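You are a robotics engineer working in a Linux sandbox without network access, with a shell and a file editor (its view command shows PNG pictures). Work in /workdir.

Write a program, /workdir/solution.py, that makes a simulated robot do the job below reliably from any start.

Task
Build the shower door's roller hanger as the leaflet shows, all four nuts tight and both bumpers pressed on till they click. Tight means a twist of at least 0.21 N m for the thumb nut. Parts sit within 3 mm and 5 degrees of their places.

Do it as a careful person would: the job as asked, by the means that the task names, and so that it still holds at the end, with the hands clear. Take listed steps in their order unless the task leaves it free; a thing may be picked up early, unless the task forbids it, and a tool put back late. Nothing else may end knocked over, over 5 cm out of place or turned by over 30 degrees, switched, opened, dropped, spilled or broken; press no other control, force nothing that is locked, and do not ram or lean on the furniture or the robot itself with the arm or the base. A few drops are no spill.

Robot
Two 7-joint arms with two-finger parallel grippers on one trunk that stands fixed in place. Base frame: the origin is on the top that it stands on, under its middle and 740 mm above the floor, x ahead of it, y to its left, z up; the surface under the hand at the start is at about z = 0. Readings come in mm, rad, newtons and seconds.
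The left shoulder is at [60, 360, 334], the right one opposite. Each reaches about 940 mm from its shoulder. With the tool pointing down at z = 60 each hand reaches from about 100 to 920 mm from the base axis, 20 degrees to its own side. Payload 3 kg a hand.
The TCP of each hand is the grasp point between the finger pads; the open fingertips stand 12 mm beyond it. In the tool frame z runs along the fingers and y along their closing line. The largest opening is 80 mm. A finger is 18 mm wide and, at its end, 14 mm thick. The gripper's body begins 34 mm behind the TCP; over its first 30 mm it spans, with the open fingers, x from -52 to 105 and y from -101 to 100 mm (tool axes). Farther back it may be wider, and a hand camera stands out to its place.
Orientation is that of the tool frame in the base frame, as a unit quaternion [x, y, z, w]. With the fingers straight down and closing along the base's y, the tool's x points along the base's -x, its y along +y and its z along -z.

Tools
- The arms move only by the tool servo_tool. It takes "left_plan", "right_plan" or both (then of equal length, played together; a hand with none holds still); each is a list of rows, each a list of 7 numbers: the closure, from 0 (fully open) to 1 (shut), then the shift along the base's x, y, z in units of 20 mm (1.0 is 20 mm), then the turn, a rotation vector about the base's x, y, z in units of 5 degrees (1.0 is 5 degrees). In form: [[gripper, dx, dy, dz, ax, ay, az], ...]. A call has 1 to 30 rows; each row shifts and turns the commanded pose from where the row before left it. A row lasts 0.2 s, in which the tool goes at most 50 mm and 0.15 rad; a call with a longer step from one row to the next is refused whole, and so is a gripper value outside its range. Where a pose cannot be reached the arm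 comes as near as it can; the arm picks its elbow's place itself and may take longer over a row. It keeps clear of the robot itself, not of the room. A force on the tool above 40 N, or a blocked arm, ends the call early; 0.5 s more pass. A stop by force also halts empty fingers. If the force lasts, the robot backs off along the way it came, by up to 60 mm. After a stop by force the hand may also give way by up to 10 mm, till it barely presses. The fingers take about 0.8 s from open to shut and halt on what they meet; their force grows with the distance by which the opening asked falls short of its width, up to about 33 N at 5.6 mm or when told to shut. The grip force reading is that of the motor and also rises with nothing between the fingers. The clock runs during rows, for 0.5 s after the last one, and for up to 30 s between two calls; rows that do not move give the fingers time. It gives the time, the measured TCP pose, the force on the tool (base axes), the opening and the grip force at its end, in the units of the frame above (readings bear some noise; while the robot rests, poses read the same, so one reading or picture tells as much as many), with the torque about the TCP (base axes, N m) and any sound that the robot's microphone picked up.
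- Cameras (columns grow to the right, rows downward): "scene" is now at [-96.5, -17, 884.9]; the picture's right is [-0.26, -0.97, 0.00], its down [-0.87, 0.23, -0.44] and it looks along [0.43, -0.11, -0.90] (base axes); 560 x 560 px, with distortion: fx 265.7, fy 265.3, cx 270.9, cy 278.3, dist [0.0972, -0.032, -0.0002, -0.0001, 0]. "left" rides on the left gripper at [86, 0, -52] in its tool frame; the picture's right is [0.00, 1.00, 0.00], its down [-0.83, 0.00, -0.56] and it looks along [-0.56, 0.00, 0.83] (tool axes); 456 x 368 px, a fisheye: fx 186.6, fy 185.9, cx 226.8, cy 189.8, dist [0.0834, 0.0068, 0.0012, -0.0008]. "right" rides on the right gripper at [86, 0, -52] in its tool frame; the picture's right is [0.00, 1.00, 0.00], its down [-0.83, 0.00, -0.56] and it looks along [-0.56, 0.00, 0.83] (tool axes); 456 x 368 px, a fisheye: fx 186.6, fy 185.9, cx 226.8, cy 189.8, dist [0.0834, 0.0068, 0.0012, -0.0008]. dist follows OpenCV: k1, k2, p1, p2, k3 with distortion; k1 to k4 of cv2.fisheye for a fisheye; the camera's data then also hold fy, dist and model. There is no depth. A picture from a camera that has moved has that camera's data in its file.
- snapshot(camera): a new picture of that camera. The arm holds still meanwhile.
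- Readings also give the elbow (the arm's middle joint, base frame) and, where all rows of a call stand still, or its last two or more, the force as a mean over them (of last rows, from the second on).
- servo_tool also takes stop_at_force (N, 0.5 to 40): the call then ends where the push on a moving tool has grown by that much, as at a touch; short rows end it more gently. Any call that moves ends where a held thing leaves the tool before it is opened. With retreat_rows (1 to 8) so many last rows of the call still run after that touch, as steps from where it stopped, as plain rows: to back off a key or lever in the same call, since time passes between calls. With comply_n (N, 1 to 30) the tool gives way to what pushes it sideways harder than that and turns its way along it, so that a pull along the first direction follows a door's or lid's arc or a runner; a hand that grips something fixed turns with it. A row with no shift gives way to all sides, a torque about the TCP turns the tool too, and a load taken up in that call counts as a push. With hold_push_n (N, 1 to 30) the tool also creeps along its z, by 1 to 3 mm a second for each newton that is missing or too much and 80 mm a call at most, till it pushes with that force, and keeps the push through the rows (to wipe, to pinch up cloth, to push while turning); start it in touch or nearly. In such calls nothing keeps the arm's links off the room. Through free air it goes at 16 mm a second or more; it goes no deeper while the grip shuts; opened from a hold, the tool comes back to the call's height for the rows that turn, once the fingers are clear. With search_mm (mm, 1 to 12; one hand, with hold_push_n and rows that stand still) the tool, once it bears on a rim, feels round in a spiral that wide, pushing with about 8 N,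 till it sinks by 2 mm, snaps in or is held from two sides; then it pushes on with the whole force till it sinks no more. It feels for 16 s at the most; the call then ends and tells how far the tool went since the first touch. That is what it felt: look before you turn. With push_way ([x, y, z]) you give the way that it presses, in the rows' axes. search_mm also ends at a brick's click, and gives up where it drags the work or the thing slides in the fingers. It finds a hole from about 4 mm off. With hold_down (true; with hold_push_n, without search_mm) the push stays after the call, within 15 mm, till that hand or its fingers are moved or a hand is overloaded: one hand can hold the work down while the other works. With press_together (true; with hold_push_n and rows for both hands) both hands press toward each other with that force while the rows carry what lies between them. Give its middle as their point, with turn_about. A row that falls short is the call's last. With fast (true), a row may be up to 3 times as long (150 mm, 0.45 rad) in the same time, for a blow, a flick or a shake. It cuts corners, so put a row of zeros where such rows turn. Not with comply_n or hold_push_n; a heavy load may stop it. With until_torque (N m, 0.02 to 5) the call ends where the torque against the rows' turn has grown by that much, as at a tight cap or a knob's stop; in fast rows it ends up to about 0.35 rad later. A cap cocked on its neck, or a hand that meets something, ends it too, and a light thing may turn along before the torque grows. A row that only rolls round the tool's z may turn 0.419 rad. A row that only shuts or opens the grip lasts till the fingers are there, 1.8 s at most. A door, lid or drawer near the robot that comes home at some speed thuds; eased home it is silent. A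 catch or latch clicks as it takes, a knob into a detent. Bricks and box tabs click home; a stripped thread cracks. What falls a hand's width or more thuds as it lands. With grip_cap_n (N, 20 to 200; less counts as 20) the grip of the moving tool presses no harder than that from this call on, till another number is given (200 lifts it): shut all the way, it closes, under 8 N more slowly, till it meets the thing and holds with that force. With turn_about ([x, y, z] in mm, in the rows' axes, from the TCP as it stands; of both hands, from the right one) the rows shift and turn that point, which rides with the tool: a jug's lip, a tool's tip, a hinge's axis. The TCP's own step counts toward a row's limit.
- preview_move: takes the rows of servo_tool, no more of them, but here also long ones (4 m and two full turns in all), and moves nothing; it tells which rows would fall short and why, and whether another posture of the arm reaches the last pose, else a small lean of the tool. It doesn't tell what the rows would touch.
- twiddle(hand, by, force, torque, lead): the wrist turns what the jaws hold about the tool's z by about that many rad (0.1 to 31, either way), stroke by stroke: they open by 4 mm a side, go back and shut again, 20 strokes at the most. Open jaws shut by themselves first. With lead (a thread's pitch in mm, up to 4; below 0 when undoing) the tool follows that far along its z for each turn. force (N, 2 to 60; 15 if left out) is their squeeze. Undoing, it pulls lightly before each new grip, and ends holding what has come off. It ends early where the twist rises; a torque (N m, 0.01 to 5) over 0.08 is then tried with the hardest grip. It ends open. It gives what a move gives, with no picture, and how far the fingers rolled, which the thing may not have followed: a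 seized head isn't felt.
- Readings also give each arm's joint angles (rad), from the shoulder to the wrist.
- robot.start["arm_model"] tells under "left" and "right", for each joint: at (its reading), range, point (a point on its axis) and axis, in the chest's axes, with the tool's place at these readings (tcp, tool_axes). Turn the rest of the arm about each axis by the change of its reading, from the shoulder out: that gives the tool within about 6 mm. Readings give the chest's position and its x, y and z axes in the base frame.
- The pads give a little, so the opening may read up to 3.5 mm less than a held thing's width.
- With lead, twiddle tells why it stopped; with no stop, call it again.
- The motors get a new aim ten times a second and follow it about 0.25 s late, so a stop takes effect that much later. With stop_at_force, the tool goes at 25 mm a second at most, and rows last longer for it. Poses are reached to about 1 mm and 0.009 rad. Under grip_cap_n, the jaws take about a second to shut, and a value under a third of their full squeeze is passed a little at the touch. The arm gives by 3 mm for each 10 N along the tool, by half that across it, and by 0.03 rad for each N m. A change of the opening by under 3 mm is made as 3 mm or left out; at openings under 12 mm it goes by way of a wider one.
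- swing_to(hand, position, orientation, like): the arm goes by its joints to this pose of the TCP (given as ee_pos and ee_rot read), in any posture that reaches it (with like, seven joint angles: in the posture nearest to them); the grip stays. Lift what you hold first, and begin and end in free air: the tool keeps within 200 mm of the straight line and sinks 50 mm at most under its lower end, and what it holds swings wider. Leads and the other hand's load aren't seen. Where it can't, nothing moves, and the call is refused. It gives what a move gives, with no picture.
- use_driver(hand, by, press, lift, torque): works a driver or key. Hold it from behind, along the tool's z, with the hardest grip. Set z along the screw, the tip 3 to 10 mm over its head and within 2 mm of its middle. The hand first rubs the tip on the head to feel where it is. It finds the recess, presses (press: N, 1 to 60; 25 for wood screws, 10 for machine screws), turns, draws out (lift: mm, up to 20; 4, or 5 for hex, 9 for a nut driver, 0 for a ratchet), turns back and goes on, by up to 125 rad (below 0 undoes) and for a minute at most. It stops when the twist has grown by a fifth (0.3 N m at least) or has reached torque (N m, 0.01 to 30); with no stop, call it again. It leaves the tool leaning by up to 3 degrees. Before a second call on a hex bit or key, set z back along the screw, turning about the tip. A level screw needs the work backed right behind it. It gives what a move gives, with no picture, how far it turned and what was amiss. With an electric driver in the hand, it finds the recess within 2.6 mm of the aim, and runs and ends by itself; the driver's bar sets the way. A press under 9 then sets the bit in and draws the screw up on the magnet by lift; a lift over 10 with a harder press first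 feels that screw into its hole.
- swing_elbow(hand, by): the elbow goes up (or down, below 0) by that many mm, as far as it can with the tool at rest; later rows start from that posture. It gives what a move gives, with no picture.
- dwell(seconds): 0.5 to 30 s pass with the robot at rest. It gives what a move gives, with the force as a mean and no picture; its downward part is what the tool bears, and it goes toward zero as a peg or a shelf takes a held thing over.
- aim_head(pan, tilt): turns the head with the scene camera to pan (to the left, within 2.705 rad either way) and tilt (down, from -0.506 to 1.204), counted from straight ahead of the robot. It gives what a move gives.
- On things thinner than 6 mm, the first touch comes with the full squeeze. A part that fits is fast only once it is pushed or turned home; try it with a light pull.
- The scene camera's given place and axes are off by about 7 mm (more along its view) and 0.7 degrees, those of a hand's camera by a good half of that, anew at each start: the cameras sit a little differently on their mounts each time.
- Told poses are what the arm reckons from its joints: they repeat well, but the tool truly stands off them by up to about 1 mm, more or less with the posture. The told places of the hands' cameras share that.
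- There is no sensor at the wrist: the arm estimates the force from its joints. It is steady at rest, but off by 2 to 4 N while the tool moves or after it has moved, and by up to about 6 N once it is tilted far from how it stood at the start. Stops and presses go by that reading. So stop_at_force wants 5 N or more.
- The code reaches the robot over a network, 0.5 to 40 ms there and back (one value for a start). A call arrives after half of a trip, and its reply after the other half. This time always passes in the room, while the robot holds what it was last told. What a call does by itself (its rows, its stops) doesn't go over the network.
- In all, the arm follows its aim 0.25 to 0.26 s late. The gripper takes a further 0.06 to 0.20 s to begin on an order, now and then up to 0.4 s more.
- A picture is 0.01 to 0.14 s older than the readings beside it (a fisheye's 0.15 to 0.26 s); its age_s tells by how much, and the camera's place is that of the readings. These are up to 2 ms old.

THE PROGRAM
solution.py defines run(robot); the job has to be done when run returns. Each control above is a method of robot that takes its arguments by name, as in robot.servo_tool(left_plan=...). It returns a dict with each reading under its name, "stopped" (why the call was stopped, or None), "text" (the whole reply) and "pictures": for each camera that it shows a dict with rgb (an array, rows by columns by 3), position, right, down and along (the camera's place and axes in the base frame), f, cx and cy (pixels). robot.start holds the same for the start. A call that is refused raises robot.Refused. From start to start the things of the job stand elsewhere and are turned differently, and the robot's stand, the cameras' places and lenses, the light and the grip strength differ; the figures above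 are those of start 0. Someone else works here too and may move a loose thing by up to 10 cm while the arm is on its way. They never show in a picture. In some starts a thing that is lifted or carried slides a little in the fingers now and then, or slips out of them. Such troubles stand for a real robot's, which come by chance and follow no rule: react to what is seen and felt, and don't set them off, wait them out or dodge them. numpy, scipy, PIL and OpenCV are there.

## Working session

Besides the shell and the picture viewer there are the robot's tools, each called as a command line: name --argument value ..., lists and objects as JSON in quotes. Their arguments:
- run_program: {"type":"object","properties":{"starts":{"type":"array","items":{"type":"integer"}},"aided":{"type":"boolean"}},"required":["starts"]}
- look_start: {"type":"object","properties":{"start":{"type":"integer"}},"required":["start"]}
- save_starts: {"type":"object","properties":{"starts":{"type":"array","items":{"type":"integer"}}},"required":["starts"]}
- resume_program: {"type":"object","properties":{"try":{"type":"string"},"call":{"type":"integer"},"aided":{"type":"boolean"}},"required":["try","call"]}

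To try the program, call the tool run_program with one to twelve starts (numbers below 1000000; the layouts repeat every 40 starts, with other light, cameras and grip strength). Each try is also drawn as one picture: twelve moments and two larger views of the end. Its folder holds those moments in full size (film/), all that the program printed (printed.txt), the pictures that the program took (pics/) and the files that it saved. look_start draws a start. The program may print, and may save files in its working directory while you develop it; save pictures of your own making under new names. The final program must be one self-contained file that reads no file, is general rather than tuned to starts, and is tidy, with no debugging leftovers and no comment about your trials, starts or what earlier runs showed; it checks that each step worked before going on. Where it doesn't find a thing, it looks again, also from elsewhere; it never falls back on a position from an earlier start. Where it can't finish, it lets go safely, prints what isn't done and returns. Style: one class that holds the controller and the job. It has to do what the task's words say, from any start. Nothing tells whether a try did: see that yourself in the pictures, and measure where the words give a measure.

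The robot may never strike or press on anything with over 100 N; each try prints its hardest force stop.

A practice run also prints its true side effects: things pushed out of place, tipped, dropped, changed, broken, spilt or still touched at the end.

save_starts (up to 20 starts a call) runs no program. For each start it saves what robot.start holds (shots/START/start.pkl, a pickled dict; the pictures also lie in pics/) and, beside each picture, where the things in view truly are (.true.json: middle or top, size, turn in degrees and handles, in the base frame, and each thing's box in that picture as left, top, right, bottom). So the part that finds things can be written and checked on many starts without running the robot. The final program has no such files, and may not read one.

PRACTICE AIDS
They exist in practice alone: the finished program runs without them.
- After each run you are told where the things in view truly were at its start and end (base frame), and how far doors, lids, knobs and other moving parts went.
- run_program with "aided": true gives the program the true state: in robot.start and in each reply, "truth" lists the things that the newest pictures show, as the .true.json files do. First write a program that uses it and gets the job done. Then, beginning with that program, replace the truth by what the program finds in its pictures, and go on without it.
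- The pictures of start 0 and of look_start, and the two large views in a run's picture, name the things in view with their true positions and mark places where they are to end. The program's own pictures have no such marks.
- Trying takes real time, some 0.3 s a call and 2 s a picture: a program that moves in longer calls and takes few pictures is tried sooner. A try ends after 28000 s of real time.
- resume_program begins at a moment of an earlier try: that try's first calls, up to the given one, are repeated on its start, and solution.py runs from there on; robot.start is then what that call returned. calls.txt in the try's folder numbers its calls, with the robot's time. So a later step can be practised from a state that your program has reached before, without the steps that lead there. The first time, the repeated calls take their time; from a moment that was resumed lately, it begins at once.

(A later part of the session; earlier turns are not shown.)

```bash
cd /workdir && ls src tmp runs | head -150 && cat mk.sh && cat src/a0_head.py src/a1_shapes.py
```

```text
runs:
002_start1
004_start0
005_start0
006_start0
007_start0
008_start0
009_start0
010_start0
011_start0
012_start18
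012_start3
012_start5
012_start9
013_start40
013_start44
013_start45
013_start51
013_start52
013_start56
013_start58
013_start59
013_start62
013_start66
013_start68
013_start78
014_start1
014_start10
014_start2
014_start6
014_start7
014_start8
015_start0
015_start1
015_start2
016_start0
016_start2
016_start3
016_start7
017_start0
018_start7
019_start0
019_start1
019_start12
019_start18
019_start19
019_start2
019_start22
019_start28
019_start3
019_start4
019_start5
019_start7

src:
a0_head.py
a1_shapes.py
a2_vision.py
b0_motion.py
c0_plan.py
d0_look.py
e0_handle.py
f0_job.py
y0_run.py
z_debug.py

tmp:
a.png
b.png
cal.pkl
cal.py
col.py
collect.py
data.py
det.py
det0.pkl
det1.pkl
dets.py
ed.py
feat.py
fk.py
kinds.py
m.py
mod.py
moved.py
o.png
ortho.py
pf2.py
pf3.py
platefit.py
probe.py
probefit.py
reach.py
sol_016.py
stats.py
studs.py
t1.py
t2.py
t3.py
views.py
x0.pkl
#!/bin/bash
# mk.sh [final]
export LC_ALL=C; cd /workdir
if [ "$1" = final ]; then cat src/[a-y]*.py > solution.py; else cat src/[a-z]*.py > solution.py; fi
python3 -m pyflakes solution.py 2>/dev/null | head; python3 -c "import solution" && wc -l solution.py
"""Builds the shower door's roller hanger: bushes, rollers, washers and nuts on the axle studs;
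gasket, sleeves, clamp bar and nuts on the clamp studs; a bumper on each pin.

Lengths are in mm and angles in rad. A tool pose is (x, y, z, yaw, lean): the fingers close along
a level line that yaw turns about the vertical, and lean tips the tool about that line (above 0:
the hand camera goes up). Yaw is not wrapped, so it also tells how far the wrist is wound.
"""
from types import SimpleNamespace

import cv2
import numpy as np
from scipy.optimize import least_squares
from scipy.spatial.transform import Rotation

DEG = np.pi / 180
TAU = 2 * np.pi
UP = np.array([0.0, 0.0, 1.0])
HANDS = ("left", "right")
OTHER = {"left": "right", "right": "left"}
CAMERA_AT = np.array([86.0, 0.0, -52.0])

PLATE = SimpleNamespace(half=(56.0, 120.0), corner=14.5, top=8.0, under=3.5)
LEAFLET = SimpleNamespace(half=(97.0, 210.0), top=266.0, foot=9.0, slope=58.4 * DEG)
LEVEL = np.eye(3)[:2]
UPSIDE_DOWN = np.diag([-1.0, 1.0, -1.0])
LEAN_RANGE = (-32 * DEG, 50 * DEG)
TRAVEL_Z = 90.0
LOOK_BACK = 45.0
PITCH = 1.25
TIGHT = 0.24
PROBES = sorted(((1.2 * a + 0.6 * (b % 2), 1.05 * b) for a in range(-2, 3) for b in range(-2, 3)),
                key=lambda probe: np.hypot(probe[0] - 0.1, 1.2 * probe[1]))[:15]


class Mishap(Exception):
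    """A step went wrong and may be tried again."""


# ---------------------------------------------------------------------- geometry

def unit(v):
    return v / np.maximum(np.linalg.norm(v, axis=-1, keepdims=True), 1e-9)


def wrap(angle, period=TAU):
    return (angle + period / 2) % period - period / 2


def heading(yaw):
    return np.array([np.cos(yaw), np.sin(yaw), 0.0])


def turned(yaw):
    return Rotation.from_rotvec(yaw * UP).as_matrix()


def tipped(angle):
    return Rotation.from_rotvec([0, angle, 0]).as_matrix()


def tool_axes(poses):
    """The tool's axes, as the columns of a matrix, for one pose or many."""
    poses = np.asarray(poses, float)
    cy, sy, cl, sl = np.cos(poses[..., 3]), np.sin(poses[..., 3]), np.cos(poses[..., 4]), np.sin(poses[..., 4])
    x = np.stack([-cy * cl, -sy * cl, sl], -1)
    y = np.stack([-sy, cy, 0 * cy], -1)
    return np.stack([x, y, np.cross(x, y)], -1)


def shifted(poses, offset):
    poses = np.array(poses, float)
    poses[..., :3] += offset
    return poses


def backed(poses, distance):
    return shifted(poses, -tool_axes(poses)[..., 2] * np.asarray(distance)[..., None])


def raised(poses, height):
    """Backed along the fingers till the TCP is at least that high."""
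    poses = np.asarray(poses, float)
    return backed(poses, np.maximum(height - poses[..., 2], 0) / np.cos(poses[..., 4]))


def prism(place, yaw, half, radius, top):
    """An upright obstacle: a rectangle of these half sizes, grown by the radius."""
    return np.array([place[0], place[1], yaw, half[0], half[1], radius, top], float)


def prism_distance(points, prisms):
    """From each point to each prism; the prisms' index comes last."""
    x, y, yaw, half_x, half_y, radius, top = np.asarray(prisms, float).reshape(-1, 7).T
    dx, dy = points[..., :1] - x, points[..., 1:2] - y
    along = np.maximum(np.abs(dx * np.cos(yaw) + dy * np.sin(yaw)) - half_x, 0)
    across = np.maximum(np.abs(dy * np.cos(yaw) - dx * np.sin(yaw)) - half_y, 0)
    side, above = np.hypot(along, across) - radius, points[..., 2:] - top
    return np.hypot(np.maximum(side, 0), np.maximum(above, 0)) + np.minimum(np.maximum(side, above), 0)


def hand_spheres(opening):
    """Spheres (x, y, z, radius) in the tool frame that fill the fingers, hand, camera and wrist."""
    pad = opening / 2
    half = [(x, pad + y, 9, 3) for x in (-6, 0, 6) for y in (3, 11)]
    half += [(0, pad + 9, -1, 9), (0, pad + 12, -13, 11), (0, pad + 15, -25, 12)]
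    half += [(x, y, -50, 16) for x in (-10, 10) for y in (14, 38, 62, 85)]
    half += [(0, y, -80, 29) for y in (15, 45, 73)]
    half += [(-44, y, z, 9) for y in (7, 22) for z in (-54, -80)]
    whole = half + [(x, -y, z, r) for x, y, z, r in half]
    whole += [(92, 0, -64, 19), (60, 0, -82, 9), (45, 45, -135, 28), (0, 0, -145, 46), (0, 0, -190, 48), (0, 0, -235, 50)]
    return np.array(whole, float)


def lowest_tcp(lean):
    """The TCP's height above a surface that the fingertips just clear."""
    return 12.6 * np.cos(lean) + 9.6 * np.abs(np.sin(lean))


# ---------------------------------------------------------------------- the parts and their seats

def rim(half, corner, spacing):
    """Points round a rectangle with rounded corners (or a circle), and their outward normals."""
    inner = np.array(half) - corner
    count = 4 * int(np.ceil(max(corner * TAU / spacing, 16) / 4)) if corner else 0
    normals = [heading(TAU * (k + 0.5) / count)[:2] for k in range(count)]
    points = [np.sign(normal) * inner + corner * normal for normal in normals]
    for normal in np.array([[1, 0], [-1, 0], [0, 1], [0, -1]]):
        count = int(2 * inner @ np.abs(normal[::-1]) / spacing)
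        points += [normal * half + normal[::-1] * inner * (2 * (k + 0.5) / count - 1) for k in range(count)]
        normals += [normal] * count
    return np.c_[points, np.zeros(len(points))], np.c_[normals, np.zeros(len(normals))]


def circle(radius):
    return rim((radius, radius), radius, 3.0)


def make_kind(name, count, width, height, hole, grip, tint, rings=None, hub=None, length=0, blind=False, store=0.0):
    """A kind of part, with its edges about its middle; z runs along its bore and x along a strip.

    grip: the TCP's height above its bottom. tint: ranges of brightness, warmth and redness against the table's.
    rings: (radius, height) of its round edges if it is no plain cylinder. store: how high it lies at first."""
    half = (length / 2 or width / 2, width / 2)
    holes_at = (-45, 45) if length else (0,)
    rings, edges = np.array(rings or [(width / 2, 0), (width / 2, height)], float), []
    taper = np.arctan2(rings[-2, 0] - rings[-1, 0], rings[-1, 1] - rings[-2, 1])
    for radius, z in rings:
        points, normals = rim(half, 0, 4.0) if length else circle(radius)
        edges.append((points + UP * z, normals, normals, np.full(len(points), 1 if z else -1)))
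    for radius in filter(None, (hole, hub)):
        points, normals = circle(radius)
        edges += [(points + [x, 0, z], normals, 0 * normals, np.full(len(points), 1 if z else -1))
                  for x in holes_at for z in ((0,) if blind else (0, height))]
    points, outward, sides, ends = map(np.concatenate, zip(*edges))
    flanks = [(side * width / 2, z - height / 2) for z in np.arange(3, height - 2, 2.5) for side in (1, -1) if not length]
    return SimpleNamespace(name=name, count=count, width=width, height=height, hole=hole, grip=grip, store=store,
                           tint=np.array(tint).T, length=length, holes_at=holes_at, blind=blind, one_way=bool(taper > 0),
                           radius=rings[:, 0].max(), rings=rings - [0, height / 2], on_side=tipped(TAU / 4 + taper),
                           points=points - UP * height / 2, tangents=np.cross(UP, outward), sides=sides, ends=ends,
                           flanks=np.array(flanks).reshape(-1, 2))


GREY = [(-0.4, -0.07), (-0.16, 0.02)]
BUSH = make_kind("bush", 2, 15, 20, 4.6, 20, [(-1.2, 0.7), (0.22, 1.3), (-0.03, 0.3)], [(11, 0), (11, 3), (7.5, 20)])
ROLLER = make_kind("roller", 2, 50, 16, 8, 14, [(-0.15, 0.9), *GREY], hub=13)
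WASHER = make_kind("washer", 2, 27, 5, 4.5, 12.5, [(-2.6, -0.55), (-0.4, 0.15), (-0.15, 0.12)], store=18)
NUT = make_kind("nut", 4, 28, 12, 4.7, 14, [(-0.6, 0.9), *GREY])
GASKET = make_kind("gasket", 1, 32, 4, 5, 11.5, [(-1.0, 0.3), (0.45, 1.4), (0.3, 0.9)], length=140, store=12)
SLEEVE = make_kind("sleeve", 2, 18, 10, 4.6, 13, [(-1.3, 0.3), (-1.5, -0.4), (-0.8, -0.17)])
BAR = make_kind("clamp bar", 1, 32, 6, 5, 12, [(-0.7, 0.8), *GREY], length=140, store=12)
BUMPER = make_kind("bumper", 2, 18, 22, 4.3, 19, [(-1.1, 0.1), *GREY], [(9, 0), (7.8, 21.2)], blind=True)
KINDS = (GASKET, BAR, ROLLER, WASHER, BUSH, SLEEVE, NUT, BUMPER)

AXLE_STUD, CLAMP_STUD, PIN = (26, 70, 44), (-34, 45, 39), (-34, 103, 18)
LEAFLET_STEPS = [(BUSH, AXLE_STUD, 8), (ROLLER, AXLE_STUD, 11), (WASHER, AXLE_STUD, 28), (NUT, AXLE_STUD, 33),
                 (GASKET, CLAMP_STUD, 8), (SLEEVE, CLAMP_STUD, 12), (BAR, CLAMP_STUD, 22), (NUT, CLAMP_STUD, 28),
                 (BUMPER, PIN, 8)]
SEATS = [SimpleNamespace(kind=kind, middle=np.array([x, side * y, bottom + kind.height / 2]), on_end=top - bottom,
                         name={1: "left ", 0: "", -1: "right "}[side] + kind.name
                         + {AXLE_STUD: " (axle stud)", CLAMP_STUD: " (clamp studs)", PIN: ""}[x, y, top])
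         for kind, (x, y, top), bottom in LEAFLET_STEPS for side in ((0,) if kind.length else (1, -1))]


def standing(thing):
    return abs(thing.axes[2, 2]) > 0.7


def upright(thing):
    return standing(thing) and (thing.axes[2, 2] > 0 or not thing.kind.one_way)


def half_height(kind, axes):
    """How far the part reaches below its middle when it is turned like this."""
    steep = axes[..., 2, 2:]
    return np.max(np.sqrt(np.maximum(1 - steep ** 2, 0)) * (kind.length / 2 or kind.rings[:, 0]) - steep * kind.rings[:, 1], -1)


def yaw_of(thing):
    x, y, _ = thing.axes[:, 0 if standing(thing) else 2]
    return np.arctan2(y, x)


def prism_of(thing):
    kind, top = thing.kind, thing.place[2] + half_height(thing.kind, -thing.axes)
    if kind.length:
        return prism(thing.place, yaw_of(thing), (kind.length / 2, kind.width / 2), 0, top)
    if standing(thing):
        return prism(thing.place, 0, (0, 0), kind.radius, top)
    return prism(thing.place, yaw_of(thing), (kind.height / 2, kind.radius), 0, top)


def spheres_of(thing):
    """Spheres that cover the part."""
    along = np.linspace(-60, 60, 7) if thing.kind.length else np.zeros(1)
    radius = np.hypot(thing.kind.radius, thing.kind.height / 2) + 2
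    return np.c_[thing.place + np.outer(along, thing.axes[:, 0]), np.full(len(along), radius)]
```

```bash
cd /workdir && cat src/a2_vision.py src/b0_motion.py
```

```text
# ---------------------------------------------------------------------- pictures

def make_view(picture, blockers):
    """A picture made ready for measuring. Blockers are spheres (x, y, z, radius) that hide what is behind them."""
    axes = Rotation.from_matrix(np.column_stack([picture[key] for key in ("right", "down", "along")])).as_matrix()
    log = np.log(cv2.GaussianBlur(np.asarray(picture["rgb"], np.float32), (0, 0), 0.7) + 8)
    colour = log @ np.float32([[1 / 3, 1, 1], [1 / 3, 0, -1], [1 / 3, -1, 0]])
    gx, gy = (cv2.Sobel(colour, cv2.CV_32F, *order) / 8 for order in ((1, 0), (0, 1)))
    strongest = cv2.dilate((gx * gx + gy * gy).sum(-1), np.ones((3, 3), np.uint8))
    edges = np.dstack([(gx * gx - gy * gy).sum(-1), 2 * (gx * gy).sum(-1)]) / (strongest[..., None] + 0.03 ** 2)
    place = np.array(picture["position"], float)
    return SimpleNamespace(told_place=place, told_axes=axes, place=place, axes=axes, blockers=blockers,
                           fisheye=picture.get("model") == "fisheye", dist=np.array(picture.get("dist", np.zeros(5))),
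                           focus=np.array([picture["f"], picture.get("fy", picture["f"])]),
                           middle=np.array([picture["cx"], picture["cy"]]), colour=colour, edges=edges)


def remounted(view, error):
    """The view with its camera shifted (mm) and turned (0.01 rad) in its own axes."""
    return SimpleNamespace(**{**vars(view), "place": view.told_place + view.told_axes @ error[:3],
                              "axes": view.told_axes @ Rotation.from_rotvec(error[3:6] / 100).as_matrix()})


def project(view, points):
    x, y, z = np.moveaxis((np.asarray(points, float) - view.place) @ view.axes, -1, 0)
    k = view.dist
    if view.fisheye:
        radius = np.maximum(np.hypot(x, y), 1e-9)
        angle = np.arctan2(radius, z)
        scale = angle * np.polyval([*k[3::-1], 1], angle ** 2) / radius
        u, v = x * scale, y * scale
    else:
        x, y = x / np.maximum(z, 1), y / np.maximum(z, 1)
        square = x * x + y * y
        scale = np.polyval([k[4], k[1], k[0], 1], np.minimum(square, 2.5))
        u = x * scale + 2 * k[2] * x * y + k[3] * (square + 2 * x * x)
        v = y * scale + 2 * k[3] * x * y + k[2] * (square + 2 * y * y)
    return np.stack([u, v], -1) * view.focus + view.middle


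def sample(image, pixels, how=cv2.INTER_LINEAR):
    count = pixels[..., 0].size
    flat = np.resize(pixels.astype(np.float32), (count // 1000 + 1, 1000, 2))
    return cv2.remap(image, flat, None, how).reshape(-1, image.shape[2])[:count].reshape(*pixels.shape[:-1], -1)


def in_sight(view, points):
    pixels, size = project(view, points), np.array(view.colour.shape[1::-1])
    framed = np.all((pixels > 5) & (pixels < size - 6), -1)
    if view.fisheye:
        framed &= np.linalg.norm(pixels - size / 2, axis=-1) < size[0] / 2 - 12
    rays, centres = points - view.place, view.blockers[:, :3] - view.place
    along = unit(rays) @ centres.T
    struck = (np.sum(centres ** 2, -1) - along ** 2 < view.blockers[:, 3] ** 2) & (along > 0)
    return framed & ~np.any(struck & (along < np.linalg.norm(rays, axis=-1, keepdims=True)), -1)


def contour(kind, places, axes, eye):
    """For each place of such a part: points on its edges, their directions and which of them face the eye."""
    local_eye = (eye - places) @ axes
    to_eye = local_eye[:, None] - kind.points
    facing = (kind.ends * unit(to_eye)[..., 2] > 0.2) | (np.sum(kind.sides * to_eye, -1) > 0)
    aside = unit(np.cross(local_eye, UP))[:, None]
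    flanks = aside * kind.flanks[:, :1] + UP * kind.flanks[:, 1:]
    points = np.concatenate([np.broadcast_to(kind.points, to_eye.shape), flanks], 1)
    tangents = np.vstack([kind.tangents, np.tile(UP, (len(kind.flanks), 1))])
    from_side = np.abs(unit(local_eye)[:, 2:]) < 0.9
    return (places[:, None] + points @ axes.T, tangents @ axes.T,
            np.hstack([facing, np.repeat(from_side, len(kind.flanks), 1)]))


def edge_match(view, kind, places, axes):
    """From 0 to 1: how well the picture's edges follow those of such a part, at each of these places."""
    points, tangents, facing = contour(kind, places, axes, view.place)
    pixels = project(view, points)
    u, v = np.moveaxis(unit(project(view, points + 0.2 * tangents) - pixels), -1, 0)
    agreement = np.sum(sample(view.edges, pixels) * np.stack([v * v - u * u, -2 * u * v], -1), -1)
    return np.sum(agreement * facing, 1) / facing.sum(1)


def plate_outline(plate, eye):
    """The outline of the plate (x, y, z, yaw) as the eye sees it, and its outward normals."""
    points, normals = (rows @ turned(plate[3]).T for rows in rim(PLATE.half, PLATE.corner, 5))
    near = np.sum((eye - points - plate[:3]) * normals, 1) > 0
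    return points + plate[:3] + UP * np.where(near, PLATE.under, PLATE.top)[:, None], normals


def dark_borders(view, points, outward, reach):
    """Near each point: the pixel where it turns from dark to light outward, the border's normal and whether there is one."""
    pixels = project(view, points)
    normals = unit(project(view, points + 0.2 * np.cross(UP, outward)) - pixels)[:, ::-1] * [1, -1]
    normals *= np.sign(np.sum((project(view, points + 0.2 * outward) - pixels) * normals, -1, keepdims=True))
    steps = np.arange(-reach - 0.75, reach + 0.76, 0.25)
    light = sample(view.colour, pixels[:, None] + steps[:, None] * normals[:, None], cv2.INTER_CUBIC)[..., 0]
    light = np.exp(light - light.max(1, keepdims=True))
    rise = light[:, 4:] - light[:, :-4]
    best = rise[:, 1:-1].argmax(1) + 1
    before, peak, after = (rise[np.arange(len(best)), best + step] for step in (-1, 0, 1))
    offset = steps[2:-2][best] + 0.125 * np.clip((after - before) / np.maximum(2 * peak - before - after, 1e-6), -2, 2)
    found = (peak >= np.maximum(np.maximum(before, after), 0.08)) & (light.min(1) < 0.6) & in_sight(view, points)
    return pixels + offset[:, None] * normals, normals, found


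def fit_plate(views, plate, error, reaches, calibrate=False):
    """The plate's pose that fits its outline in these views, or None, and the camera's error: its shift, its turn and
    how far its blur moves a border. The error is fitted too if asked for."""
    first = np.r_[plate[:2], 0, plate[3], error]
    spread = np.r_[50, 50, 0.01 if calibrate else 0.5, 1, [3, 3, 8, 0.7, 0.7, 0.7, 0.5] if calibrate else [1e-3] * 7]

    def outlines(guess):
        mounted = [remounted(view, guess[4:]) for view in views]
        return [(view, *plate_outline(guess[:4], view.place)) for view in mounted]

    def misses(guess):
        return np.concatenate([np.sum((project(view, points) - pixels) * normals, 1)[found] + guess[10]
                               for (view, points, _), (pixels, normals, found) in zip(outlines(guess), borders)])

    best = first
    for reach in reaches:
        borders = [dark_borders(*outline, reach) for outline in outlines(best)]
        best = least_squares(lambda guess: np.r_[misses(guess), 0.5 * (guess - first) / spread], best, f_scale=0.4,
                             loss="cauchy" if reach < 4 else "soft_l1", x_scale=np.minimum(spread, 1)).x
    sides = np.vstack([rim(PLATE.half, PLATE.corner, 5)[1][found] for _, _, found in borders])[np.abs(misses(best)) < 0.7]
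    fits = np.sum(np.abs(sides[:, 0]) > 0.7) >= 20 * len(views) and np.sum(np.abs(sides[:, 1]) > 0.7) >= 6 * len(views)
    return (best[:4], best[4:]) if fits else (None, error)


def top_view(view, centre, reach, step, height):
    """A square grid of points on a level plane, and their colours."""
    x, y = np.mgrid[-reach:reach + 1:step, -reach:reach + 1:step]
    points = np.stack([x + centre[0], y + centre[1], np.full(x.shape, float(height))], -1)
    return points, sample(view.colour, project(view, points))


def best_pattern(points, feature, boxes, yaws):
    """Where weighted boxes (x, y, half sizes, weight) gather the most of a top view's feature: score and (x, y, yaw)."""
    step = points[1, 0, 0] - points[0, 0, 0]
    reach = int(max(np.hypot(abs(box[0]) + box[2], abs(box[1]) + box[3]) for box in boxes) / step) + 1
    grid = np.moveaxis(np.mgrid[-reach:reach + 1, -reach:reach + 1], 0, -1) * step
    best = (-np.inf, None)
    for yaw in yaws:
        local = grid @ turned(yaw)[:2, :2]
        covers = [np.clip((box[2:4] - np.abs(local - box[:2])) / step + 0.5, 0, 1).prod(-1) for box in boxes]
        kernel = sum(box[4] * cover / cover.sum() for box, cover in zip(boxes, covers))
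        scores = cv2.filter2D(feature.astype(np.float32), -1, kernel, borderType=cv2.BORDER_CONSTANT)
        if scores.max() > best[0]:
            best = (scores.max(), np.r_[points.reshape(-1, 3)[scores.argmax(), :2], yaw])
    return best


def home_in(view, kind, place, axes, slides, span, spin=UP, angles=(0.0,)):
    """Slides a part (by up to span, along the given directions) and turns it till its edges match the picture best."""
    step = 1.3 * np.linalg.norm(place - view.place) / view.focus[0]
    count, angles = int(np.ceil(span / step)), np.array(angles)
    angle_step = np.ptp(angles) / max(len(angles) - 1, 1)
    for _ in range(4):
        places = place + np.indices([2 * count + 1] * len(slides)).reshape(len(slides), -1).T @ slides * step
        places -= count * step * np.sum(slides, 0)
        turns = Rotation.from_rotvec(angles[:, None] * spin).as_matrix() @ axes
        scores = np.array([edge_match(view, kind, places, turn) for turn in turns])
        best_turn, best_place = np.unravel_index(scores.argmax(), scores.shape)
        place, axes = places[best_place], turns[best_turn]
        step, count, angle_step = step / 2.5, 2, angle_step / 2.5
        angles = np.unique(np.arange(-2, 3) * angle_step)
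    return SimpleNamespace(kind=kind, place=place, axes=axes, score=scores.max())


def tinted(colours, kind):
    return np.all((colours > kind.tint[0]) & (colours < kind.tint[1]), -1)


def bare(colours):
    """Which of these colours are the table's own, lit or in shadow."""
    return np.all(np.abs(colours - [-0.15, 0.04, 0.01]) < [0.5, 0.11, 0.05], -1)


def colours_at(view, points):
    return sample(view.colour, project(view, points)) - view.table


def skin(thing):
    """Points on the part's upper side."""
    kind = thing.kind
    if kind.length:
        return thing.place + rim((60, 10), 0, 10)[0] @ thing.axes.T + UP * kind.height / 2
    if standing(thing):
        return thing.place + circle((kind.width / 2 + kind.hole) / 2)[0] + UP * kind.height / 2
    return thing.place + np.outer(np.linspace(-0.3, 0.3, 5), thing.axes[:, 2] * kind.height) + UP * kind.width / 2


def hole_depth(view, thing):
    """How much darker the hole in the end that faces the camera is than its border, and how squarely that end faces."""
    kind = thing.kind
    facing = thing.axes[:, 2] @ unit(view.place - thing.place)
    holes = thing.place + np.array([[x, 0, np.sign(facing) * kind.height / 2] for x in kind.holes_at]) @ thing.axes.T
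    middle, border = (colours_at(view, holes[:, None] + circle(radius)[0] @ thing.axes.T)[..., 0]
                      for radius in (kind.hole / 3, kind.hole + 2.5))
    return np.max(np.median(border, 1) - np.median(middle, 1)), facing


def blobs(view, kind, centre, reach, height):
    """Places (x, y, yaw) on this level where a patch of the part's colour and size stands out."""
    points, colours = top_view(view, centre, int(reach + kind.length / 2) // 2 * 2 + 30, 2, height)
    like = tinted(colours - view.table, kind).astype(np.float32)
    if kind.length:
        boxes = [(0, 0, 70, 16, 1.0), (0, 23, 70, 5, -0.35), (0, -23, 70, 5, -0.35), (77, 0, 5, 16, -0.15), (-77, 0, 5, 16, -0.15)]
        score, place = best_pattern(points[::2, ::2], like[::2, ::2], boxes, np.arange(0, 180, 4) * DEG)
        return [place] if score > 0.5 else []
    distance = 2 * np.hypot(*np.mgrid[-22:23, -22:23])
    inner, outer = distance < kind.radius, np.abs(distance - kind.radius - 10) < 4
    scores = cv2.filter2D(like, -1, inner / inner.sum() - outer / outer.sum())
    scores = cv2.GaussianBlur(scores, (0, 0), 1.2)
    peaks = (scores > 0.3) & (scores == cv2.dilate(scores, np.ones((9, 9), np.uint8)))
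    return [np.r_[point[:2], 0] for point in points[peaks]]


class HangerBuilder:
    """The controller and the job."""

    def __init__(self, robot):
        self.robot = robot
        self.reading = dict(robot.start)
        self.chest = np.array(robot.start["chest position"], float)
        self.arm = {hand: SimpleNamespace(**{key: np.array(value) for key, value in model.items()})
                    for hand, model in robot.start["arm_model"].items()}
        self.closure = dict.fromkeys(HANDS, 0.0)
        self.camera_error = {camera: np.zeros(7) for camera in (*HANDS, "scene")}
        self.table_colour = {}
        self.park_poses = {}
        self.parked_spheres = {}
        self.plate = None
        self.leaflet = None
        self.leaflet_score = 0.0
        self.things = []
        self.stands = []
        self.astray = set()
        self.bare_spots = set()
        self.visited = {hand: [] for hand in HANDS}
        self.done = []
        self.begun = None
        self.held = None
        self.last_seen = None
        self.knocks = 0

    # ------------------------------------------------------------------ readings and rows

    def call(self, control, **arguments):
        reply = getattr(self.robot, control)(**arguments)
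        self.reading.update(reply)
        held = self.held
        if held and (self.opening(held.hand) < held.width - 5 or "left the tool" in (reply["stopped"] or "")):
            self.held = None
            self.astray.add(held.kind.name)
            self.last_seen = self.pose(held.hand)[:3]
            raise Mishap(f"the {held.kind.name} slipped out of the fingers")
        return reply

    def joints(self, hand):
        return np.array(self.reading[hand + "_joint angles"], float)

    def opening(self, hand):
        return float(self.reading[hand + "_gripper_width"])

    def axes(self, hand):
        return Rotation.from_quat(self.reading[hand + "_ee_rot"]).as_matrix()

    def pose(self, hand):
        axes, q = self.axes(hand), self.joints(hand)
        wound = self.sense(hand) * (q[0] + q[2] - q[4] * np.cos(q[5]) - q[6])
        yaw = wound + wrap(np.arctan2(-axes[0, 1], axes[1, 1]) - wound)
        return np.array([*self.reading[hand + "_ee_pos"], yaw, np.arctan2(axes[2, 0], -axes[2, 2])])

    def row(self, hand, shift=(0, 0, 0), turn=(0, 0, 0)):
        return [self.closure[hand], *(float(v) / 20 for v in shift), *(float(v) / (5 * DEG) for v in turn)]

    def rows_through(self, hand, poses):
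        places = np.vstack([self.pose(hand)[:3], poses[:, :3]])
        turns = Rotation.from_matrix(np.concatenate([self.axes(hand)[None], tool_axes(poses)]))
        return [self.row(hand, shift, turn)
                for shift, turn in zip(np.diff(places, axis=0), (turns[1:] * turns[:-1].inv()).as_rotvec())]

    def play(self, hand, rows, **options):
        for first in range(0, len(rows), 30):
            reply = self.call("servo_tool", **{hand + "_plan": rows[first:first + 30]}, **options)
            if reply["stopped"]:
                break
        return reply

    def path(self, hand, stops, step, turn, start=None):
        """Poses from stop to stop; long legs arc round the shoulder instead of cutting by it."""
        centre = self.shoulder(hand)[:2]
        start = self.pose(hand) if start is None else start
        poses = []
        for stop in stops:
            ends = np.array([start, stop], float)
            radius = np.linalg.norm(ends[:, :2] - centre, axis=1)
            bearing = np.arctan2(ends[:, 1] - centre[1], ends[:, 0] - centre[0])
            length = np.linalg.norm(ends[1, :3] - ends[0, :3])
            arcs = np.linalg.norm(ends[1, :2] - ends[0, :2]) > 120
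            if arcs:
                length = np.linalg.norm([np.ptp(radius), np.ptp(bearing) * radius.max(), np.ptp(ends[:, 2])])
            count = int(max(1, np.ceil(length / step), np.ceil(np.linalg.norm(ends[1, 3:] - ends[0, 3:]) / turn)))
            leg = np.linspace(*ends, count + 1)[1:]
            if arcs:
                radius, bearing = np.linspace(*radius, count + 1)[1:], np.linspace(*bearing, count + 1)[1:]
                leg[:, :2] = centre + radius[:, None] * np.c_[np.cos(bearing), np.sin(bearing)]
            poses.append(leg)
            start = ends[1]
        return np.vstack(poses)

    def glide(self, hand, *stops, step=45.0, still=0, **options):
        rows = self.rows_through(hand, self.path(hand, stops, step, 0.13))
        return self.play(hand, rows + [self.row(hand)] * still, **options)

    def set_opening(self, hand, opening):
        self.closure[hand] = float(np.clip(1 - opening / 80, 0, 1))

    def grip(self, hand, opening, **options):
        self.set_opening(hand, opening)
        return self.play(hand, [self.row(hand)], **options)

    # ------------------------------------------------------------------ kinematics and clearance

    def shoulder(self, hand):
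        return self.arm[hand].point[0] + self.chest

    def sense(self, hand):
        return np.sign(self.arm[hand].axis[0][2])

    def bearing(self, hand, places):
        offset = np.asarray(places, float)[..., :2] - self.shoulder(hand)[:2]
        return np.arctan2(offset[..., 1], offset[..., 0])

    def forward(self, hand, q):
        """For many postures: points on the joints' axes, those axes, the TCP and the tool's axes."""
        arm = self.arm[hand]
        turn, shift = np.tile(np.eye(3), (len(q), 1, 1)), np.tile(self.chest, (len(q), 1))
        points, axes = [], []
        for point, axis, angle in zip(arm.point, unit(arm.axis), (q - arm.at).T):
            points.append(turn @ point + shift)
            axes.append(turn @ axis)
            turn = turn @ Rotation.from_rotvec(angle[:, None] * axis).as_matrix()
            shift = points[-1] - turn @ point
        return np.stack(points, 1), np.stack(axes, 1), turn @ arm.tcp + shift, turn @ arm.tool_axes.T

    def posture(self, hand, poses):
        """Joint angles with the elbow on top, and how far they stay from their limits (below 0: out of reach)."""
        axes, sense = tool_axes(poses), self.sense(hand)
        bearing = self.bearing(hand, poses[:, :3] - 200 * axes[..., 2])
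        q = np.tile([0, 0.4, 0, 2.1, 0, 0.5, 0], (len(poses), 1))
        q[:, 0], q[:, 6] = sense * bearing, sense * (bearing - poses[:, 3])
        for pull in [0.2] * 8 + [0.0] * 6:
            points, spins, tcp, now = self.forward(hand, q)
            turn = Rotation.from_matrix(axes @ now.transpose(0, 2, 1)).as_rotvec()
            error = np.hstack([(poses[:, :3] - tcp) / 300, turn])
            jacobian = np.concatenate([np.cross(spins, tcp[:, None] - points) / 300, spins], 2)
            untwist = -pull * q * [0, 0, 1, 0, 1, 0, 0]
            left = error - np.einsum("njk,nj->nk", jacobian, untwist)
            normal = jacobian.transpose(0, 2, 1) @ jacobian + 2e-3 * np.eye(6)
            change = untwist + (jacobian @ np.linalg.solve(normal, left[..., None]))[..., 0]
            q += change / np.maximum(1, np.abs(change).max(1, keepdims=True) / 0.5)
        low, high = self.arm[hand].range.T
        slack = np.minimum(q - low, high - q)
        slack[:, 3] = np.minimum(slack[:, 3], q[:, 3] - 0.65)
        return q, np.where(np.linalg.norm(error, axis=1) < 0.01, slack.min(1), -1.0)

    def arm_spheres(self, hand, q):
        """Spheres that fill the upper arm (the first seven) and the forearm, for many postures."""
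        points, axes, _, _ = self.forward(hand, q)
        shoulder, upper, elbow, wrist, flange = (points[:, i] for i in (1, 2, 3, 4, 6))
        fore = elbow + (wrist - elbow) - axes[:, 4] * np.sum((wrist - elbow) * axes[:, 4], -1, keepdims=True)
        centres = [shoulder + side * axes[:, 1] for side in (-70, 0, 70)]
        centres += [shoulder + share * (upper - shoulder) for share in (0.25, 0.5, 0.75, 1.0)]
        centres += [elbow + side * axes[:, 3] for side in (-55, 55)]
        centres += [fore + share * (wrist - fore) for share in (0.0, 0.25, 0.5, 0.75, 1.0)]
        centres += [wrist + side * axes[:, 5] for side in (-55, 55)]
        return np.stack(centres, 1), np.array([60.0] * 14 + [48.0] * 2)

    def robot_prisms(self):
        """The robot's fixed parts as they are, and the core of them from which it keeps its arms 25 mm away."""
        body = [prism((0, 0), 0, (0, 0), 50, 45), prism((10, 0), 0, (40, 20), 5, 110), prism((-20, 0), 0, (10, 0), 22, 900)]
        core = [prism((0, 0), 0, (0, 0), 29, 36), prism((-27, 0), 0, (0, 0), 14, 108)]
        for hand in HANDS:
            foot = self.shoulder(hand)
            body += [prism(foot, 0, (0, 0), 58, 390), prism(foot - [70, 0, 0], 0, (65, 74), 20, 18)]
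            core += [prism(foot, 0, (0, 0), 74, 140), prism(foot - [60, 0, 0], 0, (60, 0), 76, 87),
                     prism(foot - [97, 0, 0], 0, (70, 0), 89.5, 20)]
        return body, core

    def leaflet_distance(self, points):
        x, y, yaw = self.leaflet
        foot = np.array([x, y, LEAFLET.foot])
        outline = prism(foot + LEAFLET.half[0] * heading(yaw), yaw, LEAFLET.half, 0, LEAFLET.top)
        normal = np.cos(LEAFLET.slope) * UP - np.sin(LEAFLET.slope) * heading(yaw)
        return np.maximum(prism_distance(points, outline)[..., 0], (points - foot) @ normal)

    def wall_distance(self, points):
        """A wall may stand right behind the leaflet."""
        return 2 * LEAFLET.half[0] - (points[..., :2] - self.leaflet[:2]) @ heading(self.plate[3])[:2]

    def room_distance(self, points):
        return np.minimum(self.leaflet_distance(points), self.wall_distance(points))

    def clearance(self, hand, poses, opening, prisms=()):
        """For each pose: the joints' slack and the gaps to the robot itself, to the room and to the table and things."""
        q, slack = self.posture(hand, poses)
        spheres = hand_spheres(opening)
        load = spheres_of(self.held) if self.held and self.held.hand == hand and self.held.kind.length else spheres[:0]
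        spheres = np.vstack([load, spheres])
        centres = poses[:, None, :3] + spheres[:, :3] @ tool_axes(poses).transpose(0, 2, 1)
        arm, arm_radii = self.arm_spheres(hand, q)
        moving, radii = np.concatenate([centres, arm[:, 7:]], 1), np.r_[spheres[:, 3], arm_radii[7:]]
        fingers = np.r_[spheres[:, 2] > -30, np.zeros(len(arm_radii) - 7, bool)]
        slimmer = np.r_[np.where(spheres[:, 2] > -30, 4.5, 0) + np.where(spheres[:, 2] < -100, 3, 0), 18 + 0 * arm_radii[7:]]
        body, core = (prism_distance(moving, parts).min(-1) for parts in self.robot_prisms())
        to_robot = np.minimum(body - 3, core + slimmer - 25)
        if OTHER[hand] in self.parked_spheres:
            parked = self.parked_spheres[OTHER[hand]]
            apart = np.linalg.norm(moving[:, :, None] - parked[:, :3], axis=-1) - parked[:, 3]
            to_robot = np.minimum(to_robot, apart.min(-1) - 25)
        to_own = np.linalg.norm(centres[:, :, None] - arm[:, None, :7], axis=-1).min(-1) - 72 - spheres[:, 3]
        to_things = np.minimum(prism_distance(moving, prisms).min(-1, initial=999), np.where(fingers, 999, moving[..., 2]))
        leaflet, wall = ((distance(moving) - radii).min(1) for distance in (self.leaflet_distance, self.wall_distance))
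        return SimpleNamespace(slack=slack, robot=np.minimum((to_robot - radii).min(1), to_own.min(1)), leaflet=leaflet,
                               wall=wall, room=np.minimum(leaflet, wall), things=(to_things - radii)[:, len(load):].min(1))
```

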